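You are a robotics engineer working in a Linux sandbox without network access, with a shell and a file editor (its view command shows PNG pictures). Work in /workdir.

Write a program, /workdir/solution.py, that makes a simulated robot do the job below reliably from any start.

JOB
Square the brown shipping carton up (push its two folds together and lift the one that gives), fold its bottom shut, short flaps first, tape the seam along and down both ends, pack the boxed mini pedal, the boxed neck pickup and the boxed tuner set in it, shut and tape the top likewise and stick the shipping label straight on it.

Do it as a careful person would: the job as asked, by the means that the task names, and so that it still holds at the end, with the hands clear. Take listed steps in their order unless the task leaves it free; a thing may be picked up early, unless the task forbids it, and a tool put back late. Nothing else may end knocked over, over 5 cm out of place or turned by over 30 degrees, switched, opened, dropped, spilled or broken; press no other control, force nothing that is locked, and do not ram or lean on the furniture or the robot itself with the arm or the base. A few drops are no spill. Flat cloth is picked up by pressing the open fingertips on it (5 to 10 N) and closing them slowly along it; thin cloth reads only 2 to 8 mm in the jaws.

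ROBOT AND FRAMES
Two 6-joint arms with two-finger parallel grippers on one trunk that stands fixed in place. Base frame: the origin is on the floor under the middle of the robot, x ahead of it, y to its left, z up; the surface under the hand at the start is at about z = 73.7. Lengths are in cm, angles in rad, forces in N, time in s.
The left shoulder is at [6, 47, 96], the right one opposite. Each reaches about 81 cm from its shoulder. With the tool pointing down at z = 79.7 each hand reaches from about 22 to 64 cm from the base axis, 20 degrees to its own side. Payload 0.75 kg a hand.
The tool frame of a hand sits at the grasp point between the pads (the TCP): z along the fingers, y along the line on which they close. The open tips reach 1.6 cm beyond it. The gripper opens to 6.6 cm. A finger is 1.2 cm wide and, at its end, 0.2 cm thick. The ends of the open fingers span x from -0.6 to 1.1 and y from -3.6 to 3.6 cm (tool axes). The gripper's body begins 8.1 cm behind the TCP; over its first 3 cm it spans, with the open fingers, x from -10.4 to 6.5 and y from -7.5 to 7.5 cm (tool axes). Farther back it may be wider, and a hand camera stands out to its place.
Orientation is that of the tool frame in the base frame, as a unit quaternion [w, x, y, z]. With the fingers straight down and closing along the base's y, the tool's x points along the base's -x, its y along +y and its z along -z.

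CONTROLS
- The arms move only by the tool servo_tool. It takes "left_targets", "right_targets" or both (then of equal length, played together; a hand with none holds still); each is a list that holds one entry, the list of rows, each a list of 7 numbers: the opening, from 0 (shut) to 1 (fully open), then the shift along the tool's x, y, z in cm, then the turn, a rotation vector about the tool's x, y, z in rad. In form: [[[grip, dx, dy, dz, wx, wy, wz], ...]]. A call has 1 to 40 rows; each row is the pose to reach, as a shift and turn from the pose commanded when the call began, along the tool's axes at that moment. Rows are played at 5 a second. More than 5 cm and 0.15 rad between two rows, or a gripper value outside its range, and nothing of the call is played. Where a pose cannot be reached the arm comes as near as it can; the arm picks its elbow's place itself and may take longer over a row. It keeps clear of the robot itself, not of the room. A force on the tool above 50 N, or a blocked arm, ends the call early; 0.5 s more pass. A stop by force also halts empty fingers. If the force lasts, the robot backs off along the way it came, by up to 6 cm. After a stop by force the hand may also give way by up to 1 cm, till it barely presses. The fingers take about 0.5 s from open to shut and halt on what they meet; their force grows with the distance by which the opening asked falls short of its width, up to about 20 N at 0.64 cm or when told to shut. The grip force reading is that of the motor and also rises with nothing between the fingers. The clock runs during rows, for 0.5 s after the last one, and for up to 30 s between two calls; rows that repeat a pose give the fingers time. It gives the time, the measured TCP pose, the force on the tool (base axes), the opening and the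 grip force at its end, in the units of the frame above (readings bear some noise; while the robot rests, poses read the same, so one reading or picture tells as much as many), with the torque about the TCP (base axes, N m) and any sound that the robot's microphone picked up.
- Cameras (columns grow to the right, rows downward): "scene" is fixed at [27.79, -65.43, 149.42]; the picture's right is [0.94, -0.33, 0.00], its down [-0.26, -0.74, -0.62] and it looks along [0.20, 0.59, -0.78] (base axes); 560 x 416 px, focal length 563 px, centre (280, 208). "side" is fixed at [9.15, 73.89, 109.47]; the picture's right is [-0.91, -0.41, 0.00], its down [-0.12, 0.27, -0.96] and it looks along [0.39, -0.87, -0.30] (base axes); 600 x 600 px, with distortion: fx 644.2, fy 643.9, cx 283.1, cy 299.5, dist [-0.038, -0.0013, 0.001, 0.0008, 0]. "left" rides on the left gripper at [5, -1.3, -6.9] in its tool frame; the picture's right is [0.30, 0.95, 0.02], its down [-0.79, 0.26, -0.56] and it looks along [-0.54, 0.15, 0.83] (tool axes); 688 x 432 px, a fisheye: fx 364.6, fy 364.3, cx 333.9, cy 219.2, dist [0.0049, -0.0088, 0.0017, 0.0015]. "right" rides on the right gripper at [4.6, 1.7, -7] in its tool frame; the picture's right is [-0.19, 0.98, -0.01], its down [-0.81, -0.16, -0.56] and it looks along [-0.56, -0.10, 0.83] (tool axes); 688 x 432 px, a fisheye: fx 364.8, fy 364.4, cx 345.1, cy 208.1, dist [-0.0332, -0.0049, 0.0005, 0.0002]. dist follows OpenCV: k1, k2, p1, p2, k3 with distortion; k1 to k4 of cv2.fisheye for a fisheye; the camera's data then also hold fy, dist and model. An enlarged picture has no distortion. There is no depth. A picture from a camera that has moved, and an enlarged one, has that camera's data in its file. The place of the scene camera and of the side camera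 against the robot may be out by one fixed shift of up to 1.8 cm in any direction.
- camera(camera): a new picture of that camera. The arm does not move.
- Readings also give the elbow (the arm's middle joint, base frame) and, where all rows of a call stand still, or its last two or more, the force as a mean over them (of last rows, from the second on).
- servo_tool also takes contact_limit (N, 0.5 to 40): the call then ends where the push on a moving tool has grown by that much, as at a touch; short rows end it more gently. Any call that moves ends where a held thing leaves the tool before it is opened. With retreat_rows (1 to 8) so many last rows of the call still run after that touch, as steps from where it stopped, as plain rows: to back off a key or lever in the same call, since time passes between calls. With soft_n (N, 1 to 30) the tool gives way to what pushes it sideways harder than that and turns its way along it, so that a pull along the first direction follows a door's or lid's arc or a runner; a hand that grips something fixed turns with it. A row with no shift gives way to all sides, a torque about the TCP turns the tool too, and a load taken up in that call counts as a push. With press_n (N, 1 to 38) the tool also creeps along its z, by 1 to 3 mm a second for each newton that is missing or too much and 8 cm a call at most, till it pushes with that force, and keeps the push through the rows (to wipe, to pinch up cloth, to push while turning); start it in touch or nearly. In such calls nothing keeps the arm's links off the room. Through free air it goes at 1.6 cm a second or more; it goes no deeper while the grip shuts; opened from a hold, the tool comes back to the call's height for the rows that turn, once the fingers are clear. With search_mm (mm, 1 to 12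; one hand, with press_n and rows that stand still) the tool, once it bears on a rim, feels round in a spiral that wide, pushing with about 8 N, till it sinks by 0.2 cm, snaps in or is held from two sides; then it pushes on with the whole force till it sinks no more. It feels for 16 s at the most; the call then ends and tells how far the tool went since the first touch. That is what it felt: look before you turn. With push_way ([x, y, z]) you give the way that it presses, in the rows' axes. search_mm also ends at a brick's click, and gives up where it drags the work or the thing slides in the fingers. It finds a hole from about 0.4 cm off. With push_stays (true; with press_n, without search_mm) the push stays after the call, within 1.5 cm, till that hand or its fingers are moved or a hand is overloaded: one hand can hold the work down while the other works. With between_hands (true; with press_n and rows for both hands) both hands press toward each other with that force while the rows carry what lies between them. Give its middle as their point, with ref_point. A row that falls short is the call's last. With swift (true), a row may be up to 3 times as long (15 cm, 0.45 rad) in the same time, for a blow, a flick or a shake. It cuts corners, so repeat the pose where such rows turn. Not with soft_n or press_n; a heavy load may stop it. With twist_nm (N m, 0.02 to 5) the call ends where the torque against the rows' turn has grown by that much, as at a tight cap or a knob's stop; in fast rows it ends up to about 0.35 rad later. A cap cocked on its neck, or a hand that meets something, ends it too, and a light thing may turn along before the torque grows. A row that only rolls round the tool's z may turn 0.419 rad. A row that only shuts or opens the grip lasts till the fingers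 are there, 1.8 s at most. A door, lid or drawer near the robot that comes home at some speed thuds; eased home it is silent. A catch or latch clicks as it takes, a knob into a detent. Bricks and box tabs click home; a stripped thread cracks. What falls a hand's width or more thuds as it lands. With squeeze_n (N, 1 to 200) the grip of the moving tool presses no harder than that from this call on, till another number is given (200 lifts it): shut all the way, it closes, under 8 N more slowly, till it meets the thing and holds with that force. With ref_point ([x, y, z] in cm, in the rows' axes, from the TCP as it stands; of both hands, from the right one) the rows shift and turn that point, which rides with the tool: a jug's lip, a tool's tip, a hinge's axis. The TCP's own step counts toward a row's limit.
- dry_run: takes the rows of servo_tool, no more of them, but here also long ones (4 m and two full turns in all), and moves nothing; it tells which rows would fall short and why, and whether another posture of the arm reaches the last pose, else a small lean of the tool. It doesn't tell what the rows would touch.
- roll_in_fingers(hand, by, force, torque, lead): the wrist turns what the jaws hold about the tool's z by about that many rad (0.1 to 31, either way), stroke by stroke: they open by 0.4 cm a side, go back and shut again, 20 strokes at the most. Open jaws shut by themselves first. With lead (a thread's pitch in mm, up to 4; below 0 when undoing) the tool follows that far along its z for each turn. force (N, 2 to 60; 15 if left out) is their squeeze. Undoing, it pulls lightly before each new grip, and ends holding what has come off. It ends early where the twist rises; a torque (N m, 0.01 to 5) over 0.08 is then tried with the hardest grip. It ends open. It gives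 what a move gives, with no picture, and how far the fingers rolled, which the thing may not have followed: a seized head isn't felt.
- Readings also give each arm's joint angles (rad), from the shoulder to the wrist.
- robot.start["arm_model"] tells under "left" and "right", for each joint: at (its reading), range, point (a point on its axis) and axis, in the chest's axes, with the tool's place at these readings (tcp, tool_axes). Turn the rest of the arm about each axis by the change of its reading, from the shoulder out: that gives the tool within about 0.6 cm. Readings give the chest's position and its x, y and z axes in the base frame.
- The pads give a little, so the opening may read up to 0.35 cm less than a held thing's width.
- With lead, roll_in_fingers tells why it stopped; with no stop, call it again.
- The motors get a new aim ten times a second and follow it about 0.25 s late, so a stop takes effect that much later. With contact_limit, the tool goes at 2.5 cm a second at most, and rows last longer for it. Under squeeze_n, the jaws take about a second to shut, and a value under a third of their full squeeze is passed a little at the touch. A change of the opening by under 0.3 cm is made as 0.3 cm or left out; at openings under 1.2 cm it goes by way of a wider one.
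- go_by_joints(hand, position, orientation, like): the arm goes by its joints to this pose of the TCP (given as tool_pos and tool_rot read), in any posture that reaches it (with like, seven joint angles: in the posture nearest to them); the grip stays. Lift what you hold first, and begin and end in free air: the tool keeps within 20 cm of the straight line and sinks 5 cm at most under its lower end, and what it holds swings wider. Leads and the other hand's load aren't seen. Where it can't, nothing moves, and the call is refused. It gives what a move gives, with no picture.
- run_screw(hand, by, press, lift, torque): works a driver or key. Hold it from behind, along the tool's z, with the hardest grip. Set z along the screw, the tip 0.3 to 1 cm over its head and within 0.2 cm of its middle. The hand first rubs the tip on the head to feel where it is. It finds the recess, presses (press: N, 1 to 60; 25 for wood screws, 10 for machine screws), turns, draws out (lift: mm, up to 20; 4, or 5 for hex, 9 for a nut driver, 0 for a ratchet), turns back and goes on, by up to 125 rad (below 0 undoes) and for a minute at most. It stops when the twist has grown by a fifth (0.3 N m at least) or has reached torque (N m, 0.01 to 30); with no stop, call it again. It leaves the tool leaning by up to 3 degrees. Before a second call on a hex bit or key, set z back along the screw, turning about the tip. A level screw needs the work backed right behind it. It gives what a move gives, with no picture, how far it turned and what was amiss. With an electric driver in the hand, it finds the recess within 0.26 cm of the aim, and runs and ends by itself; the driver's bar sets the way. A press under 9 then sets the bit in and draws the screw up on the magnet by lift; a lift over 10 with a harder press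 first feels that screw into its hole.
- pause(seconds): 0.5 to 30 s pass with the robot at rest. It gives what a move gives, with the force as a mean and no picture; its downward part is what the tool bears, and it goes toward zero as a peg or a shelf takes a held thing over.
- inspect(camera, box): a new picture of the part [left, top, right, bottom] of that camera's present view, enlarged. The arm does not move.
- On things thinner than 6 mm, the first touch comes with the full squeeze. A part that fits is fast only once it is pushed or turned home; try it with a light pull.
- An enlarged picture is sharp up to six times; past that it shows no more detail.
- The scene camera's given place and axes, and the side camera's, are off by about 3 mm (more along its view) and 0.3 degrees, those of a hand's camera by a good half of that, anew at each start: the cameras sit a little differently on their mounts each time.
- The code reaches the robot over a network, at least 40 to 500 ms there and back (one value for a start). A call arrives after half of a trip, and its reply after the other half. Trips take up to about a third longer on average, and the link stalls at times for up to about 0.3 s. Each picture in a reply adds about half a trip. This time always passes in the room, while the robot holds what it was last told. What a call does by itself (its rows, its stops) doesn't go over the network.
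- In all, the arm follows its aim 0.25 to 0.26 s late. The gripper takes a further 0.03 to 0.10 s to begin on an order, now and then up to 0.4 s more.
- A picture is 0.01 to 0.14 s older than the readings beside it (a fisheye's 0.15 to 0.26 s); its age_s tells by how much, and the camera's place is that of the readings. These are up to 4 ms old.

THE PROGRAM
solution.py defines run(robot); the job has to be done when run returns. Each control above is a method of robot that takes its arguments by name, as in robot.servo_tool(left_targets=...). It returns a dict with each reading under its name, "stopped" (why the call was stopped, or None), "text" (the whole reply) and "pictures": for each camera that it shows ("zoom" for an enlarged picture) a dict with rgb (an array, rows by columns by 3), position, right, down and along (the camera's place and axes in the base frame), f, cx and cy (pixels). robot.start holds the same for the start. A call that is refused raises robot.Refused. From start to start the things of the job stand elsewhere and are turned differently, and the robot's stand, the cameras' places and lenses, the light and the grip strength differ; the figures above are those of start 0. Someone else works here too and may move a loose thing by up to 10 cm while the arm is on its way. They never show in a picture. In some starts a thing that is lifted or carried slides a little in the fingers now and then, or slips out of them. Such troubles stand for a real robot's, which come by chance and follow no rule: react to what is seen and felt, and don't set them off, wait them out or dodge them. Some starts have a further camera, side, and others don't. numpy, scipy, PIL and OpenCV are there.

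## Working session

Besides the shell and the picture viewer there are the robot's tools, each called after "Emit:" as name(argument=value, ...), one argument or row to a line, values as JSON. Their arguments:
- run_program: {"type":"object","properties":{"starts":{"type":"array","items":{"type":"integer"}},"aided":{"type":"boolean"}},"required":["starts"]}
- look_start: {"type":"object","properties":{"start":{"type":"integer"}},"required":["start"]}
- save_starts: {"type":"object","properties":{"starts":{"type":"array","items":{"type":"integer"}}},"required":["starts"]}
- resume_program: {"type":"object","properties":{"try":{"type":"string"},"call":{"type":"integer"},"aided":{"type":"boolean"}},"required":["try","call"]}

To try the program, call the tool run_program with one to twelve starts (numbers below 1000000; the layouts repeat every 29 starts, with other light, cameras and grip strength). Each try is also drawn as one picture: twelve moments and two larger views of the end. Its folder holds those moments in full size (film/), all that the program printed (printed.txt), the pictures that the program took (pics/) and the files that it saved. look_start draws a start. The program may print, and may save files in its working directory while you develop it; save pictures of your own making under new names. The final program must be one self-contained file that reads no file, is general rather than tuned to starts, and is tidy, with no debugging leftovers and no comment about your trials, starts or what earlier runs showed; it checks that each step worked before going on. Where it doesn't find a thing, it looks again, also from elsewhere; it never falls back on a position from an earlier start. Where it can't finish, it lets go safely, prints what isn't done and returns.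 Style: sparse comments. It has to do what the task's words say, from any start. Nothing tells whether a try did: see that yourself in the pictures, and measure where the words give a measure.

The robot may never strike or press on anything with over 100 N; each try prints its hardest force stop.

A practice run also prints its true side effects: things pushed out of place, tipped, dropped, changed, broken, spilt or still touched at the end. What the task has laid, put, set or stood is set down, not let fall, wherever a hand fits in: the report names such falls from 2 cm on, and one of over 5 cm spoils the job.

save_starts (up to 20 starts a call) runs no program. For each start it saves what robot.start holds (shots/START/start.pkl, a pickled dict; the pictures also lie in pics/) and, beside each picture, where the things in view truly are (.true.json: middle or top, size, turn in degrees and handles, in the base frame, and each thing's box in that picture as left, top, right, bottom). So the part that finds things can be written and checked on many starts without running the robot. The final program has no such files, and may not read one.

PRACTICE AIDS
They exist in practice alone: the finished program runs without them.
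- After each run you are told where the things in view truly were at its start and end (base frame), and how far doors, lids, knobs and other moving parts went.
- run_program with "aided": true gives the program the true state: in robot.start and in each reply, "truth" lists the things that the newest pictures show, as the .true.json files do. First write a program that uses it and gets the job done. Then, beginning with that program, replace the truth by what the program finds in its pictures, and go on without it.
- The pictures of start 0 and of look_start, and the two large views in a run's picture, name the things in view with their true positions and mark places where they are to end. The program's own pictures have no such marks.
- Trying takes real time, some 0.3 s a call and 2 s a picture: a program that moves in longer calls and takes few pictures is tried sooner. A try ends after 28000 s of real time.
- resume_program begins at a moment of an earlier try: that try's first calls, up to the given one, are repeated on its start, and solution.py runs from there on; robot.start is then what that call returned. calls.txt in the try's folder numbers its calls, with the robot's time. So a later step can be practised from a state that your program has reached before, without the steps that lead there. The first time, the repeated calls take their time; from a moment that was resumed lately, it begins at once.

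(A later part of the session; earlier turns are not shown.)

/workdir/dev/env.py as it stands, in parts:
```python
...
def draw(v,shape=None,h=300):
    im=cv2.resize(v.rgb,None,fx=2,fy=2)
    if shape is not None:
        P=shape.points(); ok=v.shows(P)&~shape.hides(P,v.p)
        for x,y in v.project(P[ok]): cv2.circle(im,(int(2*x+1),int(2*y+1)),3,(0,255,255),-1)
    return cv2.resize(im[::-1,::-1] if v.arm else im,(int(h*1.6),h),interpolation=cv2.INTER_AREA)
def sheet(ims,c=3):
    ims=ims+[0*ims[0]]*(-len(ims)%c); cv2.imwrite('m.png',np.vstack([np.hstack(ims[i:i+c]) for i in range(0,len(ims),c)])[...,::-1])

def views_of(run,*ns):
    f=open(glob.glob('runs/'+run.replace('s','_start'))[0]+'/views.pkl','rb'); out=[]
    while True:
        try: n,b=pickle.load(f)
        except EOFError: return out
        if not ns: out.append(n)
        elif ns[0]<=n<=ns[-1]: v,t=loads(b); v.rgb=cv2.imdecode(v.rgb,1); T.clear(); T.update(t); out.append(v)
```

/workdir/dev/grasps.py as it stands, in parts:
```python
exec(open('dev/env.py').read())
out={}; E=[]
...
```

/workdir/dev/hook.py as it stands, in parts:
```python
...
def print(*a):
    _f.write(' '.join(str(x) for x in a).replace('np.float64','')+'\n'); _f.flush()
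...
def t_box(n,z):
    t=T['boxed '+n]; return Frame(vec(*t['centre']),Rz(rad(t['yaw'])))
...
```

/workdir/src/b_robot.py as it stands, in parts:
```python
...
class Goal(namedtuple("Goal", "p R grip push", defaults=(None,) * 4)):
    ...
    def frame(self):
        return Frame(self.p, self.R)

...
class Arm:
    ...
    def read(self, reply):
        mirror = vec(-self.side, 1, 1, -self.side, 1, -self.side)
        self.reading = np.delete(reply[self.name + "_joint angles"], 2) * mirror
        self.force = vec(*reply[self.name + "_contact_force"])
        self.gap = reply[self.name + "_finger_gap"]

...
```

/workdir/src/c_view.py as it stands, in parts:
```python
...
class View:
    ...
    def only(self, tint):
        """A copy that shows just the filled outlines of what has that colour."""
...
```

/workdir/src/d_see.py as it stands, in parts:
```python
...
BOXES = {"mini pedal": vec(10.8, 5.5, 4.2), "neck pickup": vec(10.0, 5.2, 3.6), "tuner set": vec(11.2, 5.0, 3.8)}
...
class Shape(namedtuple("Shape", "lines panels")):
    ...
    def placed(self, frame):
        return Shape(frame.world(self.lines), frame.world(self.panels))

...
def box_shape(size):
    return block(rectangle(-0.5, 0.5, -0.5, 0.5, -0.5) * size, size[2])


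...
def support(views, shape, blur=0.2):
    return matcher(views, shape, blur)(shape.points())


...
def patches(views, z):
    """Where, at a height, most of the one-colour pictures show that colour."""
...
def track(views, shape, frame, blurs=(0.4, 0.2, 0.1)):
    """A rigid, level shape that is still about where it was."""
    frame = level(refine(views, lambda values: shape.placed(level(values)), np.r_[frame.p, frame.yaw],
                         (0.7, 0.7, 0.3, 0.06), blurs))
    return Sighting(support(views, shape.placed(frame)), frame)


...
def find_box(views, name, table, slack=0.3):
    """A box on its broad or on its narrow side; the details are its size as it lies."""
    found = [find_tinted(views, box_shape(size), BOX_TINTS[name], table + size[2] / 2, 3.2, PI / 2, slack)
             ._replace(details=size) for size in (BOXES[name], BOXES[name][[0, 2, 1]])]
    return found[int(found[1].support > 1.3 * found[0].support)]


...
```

Emit:
run_program(
  starts=[231,249],
  aided=true,
)

```text
start 231: the program ran to its end; ended at 304 s after 153 calls; force stops 0; side effects: none; picture: runs/171_start231/film.png
truly, at the start (base frame, cm): brown shipping carton middle [33.7, -13.3, 73.3], turned -66.0 degrees; boxed mini pedal middle [29.4, 8.2, 75.2], turned 94.0 degrees; brown shipping carton inside top [29.6, -15.0, 82.0], turned -66.0 degrees; boxed neck pickup middle [44.0, 12.4, 74.9], turned -10.0 degrees; boxed tuner set middle [53.1, 26.2, 75.0], turned 16.0 degrees; shipping label middle [59.6, 12.5, 80.6], turned -106.0 degrees; brown shipping carton back wall middle [40.5, -28.8, 74.3], turned to 178.0 degrees (shut 90.0, open 0.0); brown shipping carton left wall middle [32.3, -10.0, 74.0], turned to 2.0 degrees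 (shut 90.0, open 0.0); brown shipping carton back top flap middle [49.1, -25.1, 74.3], turned to 0.0 degrees (shut 90.0, open 0.0); brown shipping carton back bottom flap middle [31.9, -32.6, 74.3], turned to 0.0 degrees (shut 90.0, open 0.0); brown shipping carton front top flap middle [42.3, -9.5, 73.3], turned to 0.0 degrees (shut 90.0, open 0.0); brown shipping carton front bottom flap middle [25.1, -17.0, 73.3], turned to 0.0 degrees (shut 90.0, open 0.0); brown shipping carton right wall middle [41.9, -32.1, 73.6], turned to 2.0 degrees (shut 90.0, open 0.0); brown shipping carton left top flap middle [40.6, -6.4, 74.0], turned to 0.0 degrees (shut 90.0, open 0.0); brown shipping carton left bottom flap middle [24.1, -13.6, 74.0], turned to 0.0 degrees (shut 90.0, open 0.0); brown shipping carton right top flap middle [50.2, -28.5, 73.6], turned to -0.0 degrees (shut 90.0, open 0.0)
truly, at the end (base frame, cm): brown shipping carton middle [32.8, -6.9, 73.3], turned -67.0 degrees; boxed mini pedal middle [24.6, 33.3, 75.2], turned 66.0 degrees; brown shipping carton inside top [28.6, -8.7, 82.0], turned -67.0 degrees; boxed neck pickup middle [49.1, 35.9, 74.9], turned -26.0 degrees; boxed tuner set middle [53.1, 26.2, 75.0], turned 16.0 degrees; shipping label middle [59.6, 12.5, 80.6], turned -106.0 degrees; brown shipping carton left wall middle [31.4, -3.7, 74.0], turned to 2.0 degrees (shut 90.0, open 0.0); brown shipping carton right wall middle [40.8, -25.8, 73.6], turned to 2.0 degrees (shut 90.0, open 0.0); brown shipping carton left bottom flap middle [23.1, -7.2, 74.0], turned to 0.0 degrees (shut 90.0, open 0.0); brown shipping carton right top flap middle [49.1, -22.2, 73.6], turned to -0.0 degrees (shut 90.0, open 0.0); brown shipping carton left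 top flap middle [39.7, -0.2, 74.0], turned to 0.0 degrees (shut 90.0, open 0.0); brown shipping carton back wall middle [39.4, -22.5, 74.3], turned to 178.0 degrees (shut 90.0, open 0.0); brown shipping carton right bottom flap middle [32.5, -29.3, 73.6], turned to -0.0 degrees (shut 90.0, open 0.0); red tape gun middle [42.0, -54.1, 76.0], turned 72.0 degrees; brown shipping carton back top flap middle [48.0, -18.9, 74.3], turned to 0.0 degrees (shut 90.0, open 0.0); brown shipping carton front bottom flap middle [24.1, -10.6, 73.3], turned to 0.0 degrees (shut 90.0, open 0.0)
truly, parts that move: brown shipping carton back wall turns from 90 (shut) to 0 (open) degrees: 178 at the start, 178 to 178 on the way, 178 at the end; brown shipping carton left wall turns from 90 (shut) to 0 (open) degrees: 2 at the start, 2 to 2 on the way, 2 at the end; brown shipping carton back top flap turns from 90 (shut) to 0 (open) degrees: 0 at the start, 0 to 0 on the way, 0 at the end; brown shipping carton back bottom flap turns from 90 (shut) to 0 (open) degrees: 0 at the start, 0 to 0 on the way, 0 at the end; brown shipping carton front top flap turns from 90 (shut) to 0 (open) degrees: 0 at the start, 0 to 0 on the way, 0 at the end; brown shipping carton front bottom flap turns from 90 (shut) to 0 (open) degrees: 0 at the start, 0 to 0 on the way, 0 at the end; brown shipping carton right wall turns from 90 (shut) to 0 (open) degrees: 2 at the start, 2 to 2 on the way, 2 at the end; brown shipping carton left top flap turns from 90 (shut) to 0 (open) degrees: 0 at the start, 0 to 0 on the way, 0 at the end

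start 249: the program ran to its end; ended at 848 s after 404 calls; force stops 0; side effects: none; picture: runs/171_start249/film.png
truly, at the start (base frame, cm): brown shipping carton middle [45.4, -8.5, 74.3], turned -87.0 degrees; boxed mini pedal middle [44.4, 16.1, 76.2], turned -87.0 degrees; brown shipping carton inside top [40.9, -8.8, 83.0], turned -87.0 degrees; boxed neck pickup middle [26.6, 3.3, 75.9], turned 68.0 degrees; boxed tuner set middle [30.3, 17.2, 76.0], turned 96.0 degrees; shipping label middle [57.5, 13.7, 81.6], turned -52.0 degrees; brown shipping carton front bottom flap middle [36.0, -9.0, 74.3], turned to 0.0 degrees (shut 90.0, open 0.0); brown shipping carton left bottom flap middle [36.2, -5.5, 75.0], turned to 0.0 degrees (shut 90.0, open 0.0); brown shipping carton back bottom flap middle [36.9, -26.0, 75.3], turned to 0.0 degrees (shut 90.0, open 0.0); brown shipping carton left wall middle [45.2, -5.0, 75.0], turned to 2.0 degrees (shut 90.0, open 0.0); brown shipping carton right bottom flap middle [37.5, -29.5, 74.6], turned to -0.0 degrees (shut 90.0, open 0.0); brown shipping carton back wall middle [46.3, -25.5, 75.3], turned to 178.0 degrees (shut 90.0, open 0.0); power plug middle [34.2, 30.4, 74.7], turned -139.0 degrees; brown shipping carton right wall middle [46.5, -29.0, 74.6], turned to 2.0 degrees (shut 90.0, open 0.0); brown shipping carton left top flap middle [54.2, -4.5, 75.0], turned to 0.0 degrees (shut 90.0, open 0.0); brown shipping carton front top flap middle [54.7, -8.0, 74.3], turned to 0.0 degrees (shut 90.0, open 0.0)
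truly, at the end (base frame, cm): brown shipping carton middle [28.8, -2.5, 79.4], turned 89.0 degrees; boxed mini pedal middle [40.5, -2.4, 76.6], turned 0.0 degrees; brown shipping carton inside top [37.5, -2.6, 74.9], turned 89.0 degrees; boxed neck pickup middle [31.6, -2.8, 76.7], turned 89.0 degrees; boxed tuner set middle [40.1, -2.2, 80.6], turned 0.0 degrees; shipping label middle [57.5, 13.7, 81.6], turned -52.0 degrees; brown shipping carton left top flap middle [37.4, -14.4, 88.4], turned to 0.7 degrees (shut 90.0, open 0.0); brown shipping carton right top flap middle [37.6, 9.9, 88.4], turned to -0.0 degrees (shut 90.0, open 0.0); brown shipping carton front top flap middle [28.9, -2.5, 88.8], turned to 0.5 degrees (shut 90.0, open 0.0); brown shipping carton left wall middle [37.4, -14.4, 79.4], turned to 87.8 degrees (shut 90.0, open 0.0); brown shipping carton right wall middle [37.6, 9.9, 79.4], turned to 87.8 degrees (shut 90.0, open 0.0); power plug middle [34.2, 30.4, 74.7], turned -139.0 degrees; power lead middle [25.5, 38.8, 74.4]; power plug middle [34.8, 40.1, 74.7], turned -121.0 degrees; brown shipping carton back top flap middle [46.2, -2.0, 88.8], turned to 0.0 degrees (shut 90.0, open 0.0); red tape gun middle [42.0, -47.9, 77.0], turned -49.0 degrees
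truly, parts that move: brown shipping carton front bottom flap turns from 90 (shut) to 0 (open) degrees: 0 at the start, -0.4 to 90.3 on the way, 90.2 at the end; brown shipping carton left bottom flap turns from 90 (shut) to 0 (open) degrees: 0 at the start, 0 to 150.3 on the way, 89.9 at the end; brown shipping carton back bottom flap turns from 90 (shut) to 0 (open) degrees: 0 at the start, 0 to 90.3 on the way, 90.1 at the end; brown shipping carton left wall turns from 90 (shut) to 0 (open) degrees: 2 at the start, 2 to 135 on the way, 87.8 at the end; brown shipping carton right bottom flap turns from 90 (shut) to 0 (open) degrees: -0 at the start, -0 to 149.4 on the way, 89.9 at the end; brown shipping carton back wall turns from 90 (shut) to 0 (open) degrees: 178 at the start, 45 to 178 on the way, 92.2 at the end; brown shipping carton right wall turns from 90 (shut) to 0 (open) degrees: 2 at the start, 2 to 135 on the way, 87.8 at the end; brown shipping carton left top flap turns from 90 (shut) to 0 (open) degrees: 0 at the start, 0 to 0.7 on the way, 0.7 at the end
```

```bash
cd /workdir && cp old/solution_170.py solution.py; cut -c1-175 runs/171_start231/out.txt | sed 's/out of reach, approached as far as the arm can//' | head -40; echo; sed -n '/mark turning/,$p' runs/171_start249/out.txt | cut -c1-150
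```

```text
stock True 0.78 0.47
  edge [18.  6. 73.] 0.0
  table -0.02 [-0.1 -0.   0.1] -0.2 [-0.2 -0.   0. ] -0.7 [-0.2  0.1 -0. ] 0.3 [-0.2  0.1 -0. ] 0.2
== mark finding the things 27 t 33.3
 see 29 neck pickup [0.53, 0.24] [44. 12. 75.] -0.2 [-0.1  0.1 -0.1] 0.3
 confirm [0.56] [ 0.   0.  -0.1] -0.4
 held [0.55] [-0.2  0.1 -0.2] [-0.   -0.11  0.01]
 see 44 mini pedal [0.25, 0.25] [ 48. -46.  75.] 0.4 [ 18.5 -54.4  -0.5] -73.8
  CLIP 44 left 14.5 [-1.15  1.23  0.31 -0.    0.95  0.  ]
  CLIP 46 left 13.1 [-0.91  1.15  0.31 -0.45  1.21  0.8 ]
  ! 47 ['left hand : row 2 (row 2: the arm would meet the other arm; short by 0.6 cm and 0.035 rad)']
  REFUSED go_by_joints it found no way there; nothing moved
  REFUSED go_by_joints it found no way there; nothing moved
  CLIP 49 left 13.1 [-0.91  1.15  0.31 -0.45  1.21  0.8 ]
  ! 50 ['left hand : row 1 (row 1: the arm would meet the other arm; short by 3.6 cm and 0.087 rad)']
  REFUSED go_by_joints it found no way there; nothing moved
  REFUSED go_by_joints it found no way there; nothing moved
Setback: an arm was held up on its way
   at 52 [0.2, 0.19, 0.15] l lag=[0. 0. 0.] F=[ 4. -6. -6.] r lag=[0. 0. 0.] F=[-10.  -9.  -4.] [6.58, 6.6]
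  CLIP 53 left 14.5 [-1.15  1.23  0.31 -0.    0.95  0.  ]
  CLIP 55 left 13.1 [-0.91  1.15  0.31 -0.45  1.21  0.8 ]
  CLIP 57 left 10.8 [-1.35  1.15  0.31  0.38  1.15 -0.66]
 see 75 mini pedal [0.42, 0.26] [29.  8. 75.] -1.5 [-0.1 -0.1  0. ] -0.3
 confirm [0.47] [ 0.1 -0.3 -0.3] -0.5
 held [0.54] [0.2 0.1 0. ] [ 0.   -0.04  0.  ]
== mark making room 87 t 193.3
 see flat 91 [0.34] [ 34. -13.  73.] [-0.2  0.1  0. ] 0.1
 see flat 97 [0.36] [34. -6. 73.] [-0.2  0.1  0. ] 0.2
Setback: the fingers felt nothing
   at 108 [] l lag=[-0.6  1.4 -2.6] F=[-2.  3.  4.] r lag=[-0.7 -0.5 -0.8] F=[-12.  -4.  15.] [0.0, 0.0]
 see flat 113 [0.29] [34. -6. 73.] [-0.2  0.1  0. ] 0.2
 see flat 119 [0.32] [33. -6. 73.] [-0.2  0.1  0. ] 0.5
Setback: the fingers felt nothing
   at 130 [] l lag=[-0.6  1.3 -2.4] F=[-4.  7.  4.] r lag=[-0.5 -0.4 -0.5] F=[-6. -2.  5.] [0.0, 0.0]
 see flat 135 [0.31] [33. -6. 73.] [-0.2  0.1  0. ] 0.6
 see flat 141 [0.32] [33. -7. 73.] [-0.2  0.   0. ] 0.3
Setback: the fingers felt nothing
   at 152 [] l lag=[-0.6  1.3 -2.4] F=[-3.  6.  5.] r lag=[-0.8 -0.4 -0.7] F=[-9. -4. 12.] [0.0, 0.0]
all last):
  File "solution.py", line 2149, in go

== mark turning the carton over 293 t 617.9
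 see up 299 [0.22] [39.7 -6.2] -0.03 [ 1.  2. -0. -1.] -1.9 ([1, 1, 0, 0], '[0.2 0.2 0. ] 0.2')
 see up 311 [0.22] [37.8 -2.9] -1.6 [ 0. -0. -0. -1.] -2.9 ([1, 1, 0, -1], '[0.  0.1 0. ] 0.2')
 see 313 neck pickup [0.43, 0.25] [31. 24. 76.] 1.1 [0.2 0.2 0. ] 0.9
 confirm [0.55] [-0.1 -0.1 -0.1] -0.2
 held [0.67] [-0.   0.1  0. ] [ 0. -0.  0.]
 see unmoved True 0.42 0.43
 held [0.64] [ 0.1 -0.   0. ] [-0.  0. -0.]
 see centre neck pickup [0.49, 0.34] [-0.1 -4.6  2.9] [ 0.1 -4.7  2.5]
 see up 339 [0.23] [37.7 -2.9] -1.6 [ 0. -0.  0.  2.] -3.0 ([1, 1, 0, -1], '[0. 0. 0.] 0.2')
 see 341 mini pedal [0.41, 0.21] [42. 24. 76.] 1.1 [ 0.1  0.1 -0.2] -0.3
 see up 352 [0.24] [37.4 -2.2] -1.58 [ 0. -0.  0. -0.] -2.5 ([1, 1, 0, -1], '[-0.   0.1  0. ] 0.2')
 confirm [0.5] [-0.1 -0.   0.2] -0.4
 held [0.61] [ 0.   0.1 -0. ] [ 0. -0.  0.]
 see unmoved True 0.43 0.42
 held [0.6] [-0.1  0.   0.1] [ 0.   -0.01  0.  ]
 see centre mini pedal [0.42, 0.42] [0.2 3.2 2.4] [0.2 3.1 2.4]
 see up 377 [0.21] [37.5 -2.1] -1.58 [-0. -0.  0. -2.] -2.5 ([1, 1, 0, -1], '[-0.   0.1  0. ] -0.0')
 see 379 tuner set [0.37, 0.16] [52. 26. 76.] 1.1 [0.1 0.2 0. ] 0.4
 confirm [0.49] [-0.1 -0.1 -0.1] 0.1
 held [0.57] [0.1 0.1 0.1] [ 0. -0.  0.]
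 see unmoved True 0.35 0.37
 held [0.65] [0.1 0.  0.4] [0.   0.05 0.  ]
 see centre tuner set [0.55, 0.44] [-0.   2.8  6.4] [0.1 2.6 6.4]
 see up 404 [0.23] [37.5 -2.1] -1.58 [ 1. -1.  0.  3.] -2.1 ([1, 0, 0, 0], '[-0.   0.2  0. ] -0.1')
('mini', [0.1, 3.0, 2.4], 0, 0) ('neck', [0.6, -5.9, 2.5], -1, 0) ('tune', [-0.1, 2.6, 6.4], 0, 0)
== mark packing the three boxes 404 t 847.5
```

```bash
cd /workdir && sed -n '/^def patches/,/^def best/p' src/d_see.py; sed -n '/^def support/,/^def refine/p' src/d_see.py | head -30; python3 - <<'E'
exec(open('dev/env.py').read())
V=views_of('171s231',44); v=V[0]; n='mini pedal'
t=t_box(n,0); sh=box_shape(BOXES[n])
print('true',support(V,sh.placed(t)),track(V,sh,t).support,v.p.round(),[p.round() for p in patches([v.only('orange')],75.2)])
s=find_box(V,n,73.1); print(s.support,s.frame.p)
sheet([draw(v,sh.placed(t)),draw(v,box_shape(s.details).placed(s.frame))],2)
E
```

```text
def patches(views, z):
    """Where, at a height, most of the one-colour pictures show that colour."""
    grid = level_grid(np.arange(16, 82, 0.5), np.arange(-70, 62, 0.5), z)
    samples = [view.sample(grid, view.rgb[..., 0]) for view in views]
    votes = sum((image > 150) & shown for image, shown in samples) / (1.0 + sum(shown for _, shown in samples))
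    votes = cv2.GaussianBlur(votes, (0, 0), 4) - cv2.GaussianBlur(votes, (0, 0), 12)
    places = []
    while len(places) < 4 and votes.max() > 0.08:
        places.append(grid[np.unravel_index(votes.argmax(), votes.shape)])
        votes[norm(grid - places[-1]) < 8] = 0
    return places


Sighting = namedtuple("Sighting", "support frame details", defaults=(0.0, None, None))


def best(sightings):
def support(views, shape, blur=0.2):
    return matcher(views, shape, blur)(shape.points())


def evidence(views, shape):
    """The support of a shape, which counts for less if no picture shows most of it."""
    return support(views, shape) * min(1, max(view.shows(shape.points()).mean() for view in views) / 0.6)


def refine(views, model, start, spread, blurs=(0.8, 0.4, 0.2, 0.1)):
true 0.4578631585489014 0.6238360555883438 [ 24.  15. 102.] [array([ 72., -46.,  75.]), array([ 74., -26.,  75.]), array([ 48., -42.,  75.]), array([ 51., -50.,  75.])]
0.2287086746829584 [ 47.76 -45.93  74.82]
```

View /workdir/m.png

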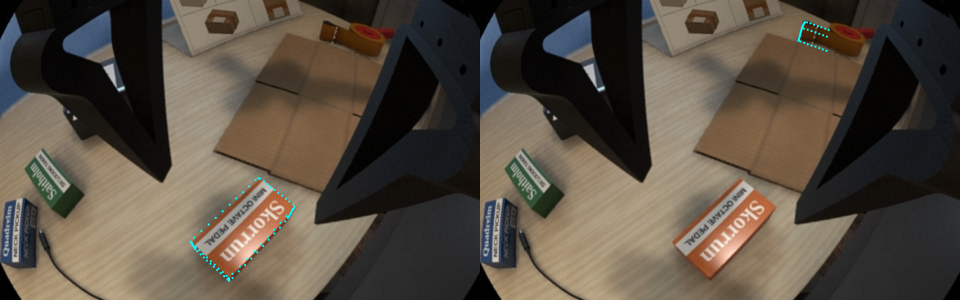

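```bash
cd /workdir && ls && wc -l src/*.py && cat src/b_robot.py
```

```text
brief.sh
dev
last.sh
m.png
m1.png
mk.py
old
out.sh
out.txt
pics
runs
shots
show.py
solution.py
src
start0
tail.sh
   90 src/a_math.py
  271 src/b_robot.py
  198 src/c_view.py
  305 src/d_see.py
  214 src/e_bench.py
  913 src/f_job.py
 1991 total
# ---------------------------------------------------------------- arms

class Goal(namedtuple("Goal", "p R grip push", defaults=(None,) * 4)):
    """A tool pose, an opening and a force to exert; what is left out stays as it is."""

    @property
    def frame(self):
        return Frame(self.p, self.R)

    def shifted(self, by):
        return self._replace(p=self.p + by)

    def above(self, height):
        return self._replace(p=vec(*self.p[:2], max(self.p[2], height)), push=NO_PUSH)


def tip_at(p, R, grip=None, push=NO_PUSH, tip=TIP):
    return Goal(p - R @ tip, R, grip, push)


def gaze(target, azimuth, tilt, distance):
    """A goal from which the hand's camera sees the target past the open fingers."""
    R = pointing(azimuth, tilt - 0.35)
    return Goal(target - R @ (vec(4.8, 0, -7) + distance * Ry(-0.35) @ UP), R, 1.0, NO_PUSH)


class Arm:
    """Kinematics of one arm, with its calibration and a model of its soft joints."""

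    LOW = vec(-3.054, -1.815, 0.035, -3.054, -1.832, -3.054) + 0.02
    HIGH = vec(3.054, 1.221, 3.106, 3.054, 2.199, 3.054) - 0.02
    UPPER, FORE, HAND = vec(5.955, 0, 30), 30.0, 20.0
    FLANGE = Ry(PI / 2)
    FRICTION = vec(1.7, 11.0, 7.5, 4.0, 4.0, 3.0) * 1e-3
    COMPLIANCE = vec(16.0, 4.2, 3.8, 8.5, 6.0, 80.0) * 1e-5
    SAG = np.array([[0, 0, 0], [49.7, 33.2, -2.5], [0, 29.6, 14.7], [0, 0, 33], [0, 0, 16], [0, 0, 0]]) * 1e-5

    def __init__(self, name):
        self.name = name
        self.side = 1 if name == "left" else -1
        self.shoulder = vec(6, 47 * self.side, 96)
        self.offset, self.shift, self.mount = np.zeros(6), np.zeros(3), np.zeros(6)
        self.way = np.zeros(6)
        self.grip, self.push, self.white = 1.0, NO_PUSH, None
        self.unload()

    def unload(self):
        self.weight, self.balance, self.contact, self.load, self.origin = 0.0, np.zeros(3), TIP, np.zeros((0, 3)), None

    def links(self, q):
        """Joint axes, a point on each axis, and the tool pose of the uncalibrated arm."""
        upper = Rz(q[0]) @ Ry(q[1])
        fore = upper @ Ry(q[2] - PI / 2)
        rolled = fore @ Rx(q[3])
        hand = rolled @ Ry(q[4])
        elbow = self.shoulder + upper @ self.UPPER
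        wrist = elbow + self.FORE * fore[:, 0]
        axes = np.array([UP, upper[:, 1], upper[:, 1], fore[:, 0], rolled[:, 1], hand[:, 0]])
        points = np.array([self.shoulder, self.shoulder, elbow, wrist, wrist, wrist])
        return axes, points, wrist + self.HAND * hand[:, 0], hand @ Rx(q[5]) @ self.FLANGE

    def pose(self, q):
        p, R = self.links(q)[2:]
        return p + self.shift, R

    def solve(self, p, R, bend=1):
        """Joint angles for a true tool pose; bend is the sign of the wrist's pitch joint."""
        w = p - self.shift - self.HAND * R[:, 2] - self.shoulder
        upper, crank = norm(self.UPPER), np.arctan2(self.UPPER[0], self.UPPER[2])
        d = min(norm(w), upper + self.FORE - 0.1)
        q1 = np.arctan2(w[1], w[0])
        q2 = np.arctan2(norm(w[:2]), w[2]) - crank - np.arccos((upper**2 + d**2 - self.FORE**2) / (2 * upper * d))
        q3 = PI + crank - np.arccos((upper**2 + self.FORE**2 - d**2) / (2 * upper * self.FORE))
        W = (Rz(q1) @ Ry(q2 + q3 - PI / 2)).T @ R @ self.FLANGE.T
        return vec(q1, q2, q3, np.arctan2(bend * W[1, 0], -bend * W[2, 0]),
                   bend * np.arccos(np.clip(W[0, 0], -1, 1)), np.arctan2(bend * W[0, 1], bend * W[0, 2]))

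    def as_read(self, goal):
        """The pose that the motors read when the tool is truly at a goal."""
        return Goal(*self.links(self.solve(*goal.frame) - self.offset)[2:])

    def limited(self, q):
        return np.clip(q, self.LOW + self.offset, self.HIGH + self.offset)

    def ease(self, goal, rise=0.0):
        """How far the joints stay from their ends and from a straight wrist, at a goal and above it."""
        places = goal.p + np.linspace(0, rise, 4)[:, None] * UP
        q = np.array([self.solve(p, goal.R) for p in places])
        slack = (59.5 - norm(places - self.HAND * goal.R[:, 2] - self.shoulder)) / 10
        return min((q - self.LOW).min(), (self.HIGH - q).min(), q[:, 4].min() - 0.1, slack.min())

    def bearing(self, p):
        return np.arctan2(*(p - self.shoulder)[1::-1])

    def upright(self, p):
        """The most upright tool whose tips reach a point with ease."""
        tools = [pointing(self.bearing(p), tilt) for tilt in np.arange(0, 1.3, 0.02)]
        return next((R for R in tools if norm(p - 21.6 * R[:, 2] - self.shoulder) < 57), tools[-1])

    def read(self, reply):
        mirror = vec(-self.side, 1, 1, -self.side, 1, -self.side)
        self.reading = np.delete(reply[self.name + "_joint angles"], 2) * mirror
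        self.force = vec(*reply[self.name + "_contact_force"])
        self.gap = reply[self.name + "_finger_gap"]

    def adopt(self):
        """Takes the place where the arm stands as its aim, as the controller does after a stop."""
        self.sent = self.links(self.reading)[2:]
        self.q = self.reading + self.offset
        self.way, self.push = np.zeros(6), np.zeros(3)

    def command(self, q, push):
        """The pose to send so that the joints, despite sag and friction, come to q and push as asked."""
        self.way = np.clip(self.way + (q - self.q) / 0.002, -1, 1)
        self.q, self.push = q, push
        axes, points, p, R = self.links(q)
        levers = np.diff([points[1], points[2], points[3], p], axis=0)
        sag = (self.SAG * (axes @ np.cross(levers, UP).T)).sum(1)
        torque = (np.cross(axes, p + R @ self.contact - points) @ push
                  + np.cross(axes, p + R @ self.balance - points) @ UP * self.weight)
        aim = q - self.offset + sag + self.FRICTION * self.way + self.COMPLIANCE * torque
        return self.links(np.clip(aim, self.LOW, self.HIGH))[2:]

    @property
    def bend(self):
        return 1 if self.q[4] >= 0 else -1

    @property
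    def aim(self):
        return Goal(*self.pose(self.q), self.grip, self.push)

    @property
    def now(self):
        return Goal(*self.pose(self.reading + self.offset))

    @property
    def tip(self):
        return self.now.p + self.now.R @ TIP

    @property
    def lag(self):
        return self.aim.p - self.now.p

    def between(self, a, b, u, swing):
        """Joint angles a fraction u of the way from goal a to goal b."""
        if swing:
            qa, qb = self.solve(a.p, a.R, self.bend), self.solve(b.p, b.R, self.bend)
            R = self.pose(qa + u * (qb - qa))[1]
        else:
            R = a.R @ rot(u * rotvec(a.R.T @ b.R))
        return self.limited(self.solve(a.p + u * (b.p - a.p), R, self.bend))

    def stride(self, qs):
        """The largest step of a joint path, as a share of what one row may do."""
        poses = [self.pose(q) for q in qs]
        turns = [norm(rotvec(a[1].T @ b[1])) for a, b in zip(poses, poses[1:])]
        return max(max(turns) / 0.125, np.abs(np.diff(qs, axis=0)).max() / 0.2)


class Body:
    """Moves both arms in the calibrated frame and takes pictures."""

    def __init__(self, robot):
        self.robot = robot
        self.left, self.right = self.arms = Arm("left"), Arm("right")
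        self.scene_error = np.zeros(6)
        self.heard = ""
        self.note(robot.start)
        for arm in self.arms:
            arm.adopt()

    def note(self, reply):
        for arm in self.arms:
            arm.read(reply)
        self.heard += " ".join(line for line in reply.get("text", "").split("\n") if line.startswith("heard"))
        return not reply.get("stopped") and "out of reach" not in reply.get("text", "")

    def jump(self, arm, q):
        """Goes by the joints, through free air; this also puts the record of the arm's aim right."""
        before = arm.q
        p, R = arm.command(q, np.zeros(3))
        x, y, z, w = Rotation.from_matrix(R).as_quat()
        like = np.insert((q - arm.offset) * vec(-arm.side, 1, 1, -arm.side, 1, -arm.side), 2, 0)
        try:
            done = self.note(self.robot.go_by_joints(hand=arm.name, position=p.tolist(),
                                                     orientation=vec(w, x, y, z).tolist(), like=like.tolist()))
        except self.robot.Refused:
            arm.q = before
            return False
        arm.sent = p, R
        if not done:
            arm.adopt()
        return done

    def sweep(self, arm, q):
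        """Turns the joints evenly to q, which can take the wrist through its straight position."""
        steps = 2 + int(np.abs(q - arm.q).max() / 0.07)
        self.play({arm: [(step, arm.grip, NO_PUSH) for step in np.linspace(arm.q, q, steps)]})
        if np.abs(arm.reading + arm.offset - q).max() > 0.4 and not self.jump(arm, q):
            arm.adopt()
            raise Failed(f"the {arm.name} wrist would not turn")

    def play(self, paths, hold=0, **options):
        """Plays equally long lists of (joint angles, grip, push), one for each moving arm."""
        rows = {arm: [(*arm.sent, arm.grip)] for arm in paths}
        for steps in zip(*paths.values()):
            ends = {arm: (rows[arm][-1], arm.command(q, push), grip) for arm, (q, grip, push) in zip(paths, steps)}
            parts = 1 + int(max(max(norm(b[0] - a[0]) / 4.9, norm(rotvec(a[1].T @ b[1])) / 0.148)
                                for a, b, _ in ends.values()))
            for arm, (a, b, grip) in ends.items():
                rows[arm] += [(a[0] + u * (b[0] - a[0]), a[1] @ rot(u * rotvec(a[1].T @ b[1])), grip)
                              for u in np.arange(1, parts + 1) / parts]
        rows = {arm: r[1:] + r[-1:] * hold for arm, r in rows.items()}
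        for first in range(0, max(map(len, rows.values())), 40):
            targets = {}
            for arm, r in rows.items():
                p0, R0 = arm.sent
                chunk = r[first:first + 40]
                targets[arm.name + "_targets"] = [[np.r_[grip, (p - p0) @ R0, rotvec(R0.T @ R)].tolist()
                                                   for p, R, grip in chunk]]
                arm.sent, arm.grip = chunk[-1][:2], chunk[-1][2]
            reply = self.robot.servo_tool(**targets, **options)
            if not self.note(reply):
                self.recover(rows)
                if "left the tool" in (reply["stopped"] or ""):
                    for arm in self.arms:
                        arm.unload()
                    raise Failed("a thing slipped out of the fingers")
                return False
        return True

    def recover(self, stopped):
        """A stop makes the controller drop both arms' aims; an arm that was only pressing presses on."""
        pressing = {arm: [(arm.q, arm.grip, arm.push)] for arm in self.arms if arm not in stopped and arm.push.any()}
        for arm in self.arms:
            arm.adopt()
            self.jump(arm, arm.q)
        if pressing:
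            self.play(pressing)

    def move(self, routes, speed=15.0, swing=False, hold=0, **options):
        """Leads each arm through its goals in straight lines. With swing, the wrist turns by its joints."""
        routes = {arm: [r] if isinstance(r, Goal) else r for arm, r in routes.items()}
        here = {arm: arm.aim for arm in routes}
        paths = {arm: [] for arm in routes}
        for k in range(max(map(len, routes.values()))):
            there = {arm: Goal(*(old if new is None else new for old, new in zip(here[arm], r[min(k, len(r) - 1)])))
                     for arm, r in routes.items()}
            n = 1 + int(max(max(norm(there[a].p - here[a].p) * 5 / speed, norm(there[a].push - here[a].push) / 3)
                            for a in routes) - 1e-6)
            for _ in range(3):
                us = np.linspace(0, 1, n + 1)
                qs = {a: [a.between(here[a], there[a], u, swing) for u in us] for a in routes}
                excess = max(a.stride(qs[a]) for a in routes)
                if excess <= 1:
                    break
                n = min(int(n * excess) + 1, 80)
            for a in routes:
                paths[a] += [(q, there[a].grip, here[a].push + u * (there[a].push - here[a].push))
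                             for q, u in zip(qs[a][1:], us[1:])]
            here = there
        return self.play(paths, hold, **options)

    def look(self, arm=None):
        """A calibrated picture from an arm's camera, or else from the scene camera."""
        name = arm.name if arm else "scene"
        view = View(self.robot.camera(camera=name)["pictures"][name], arm)
        view.place(self.scene_error)
        return view
```

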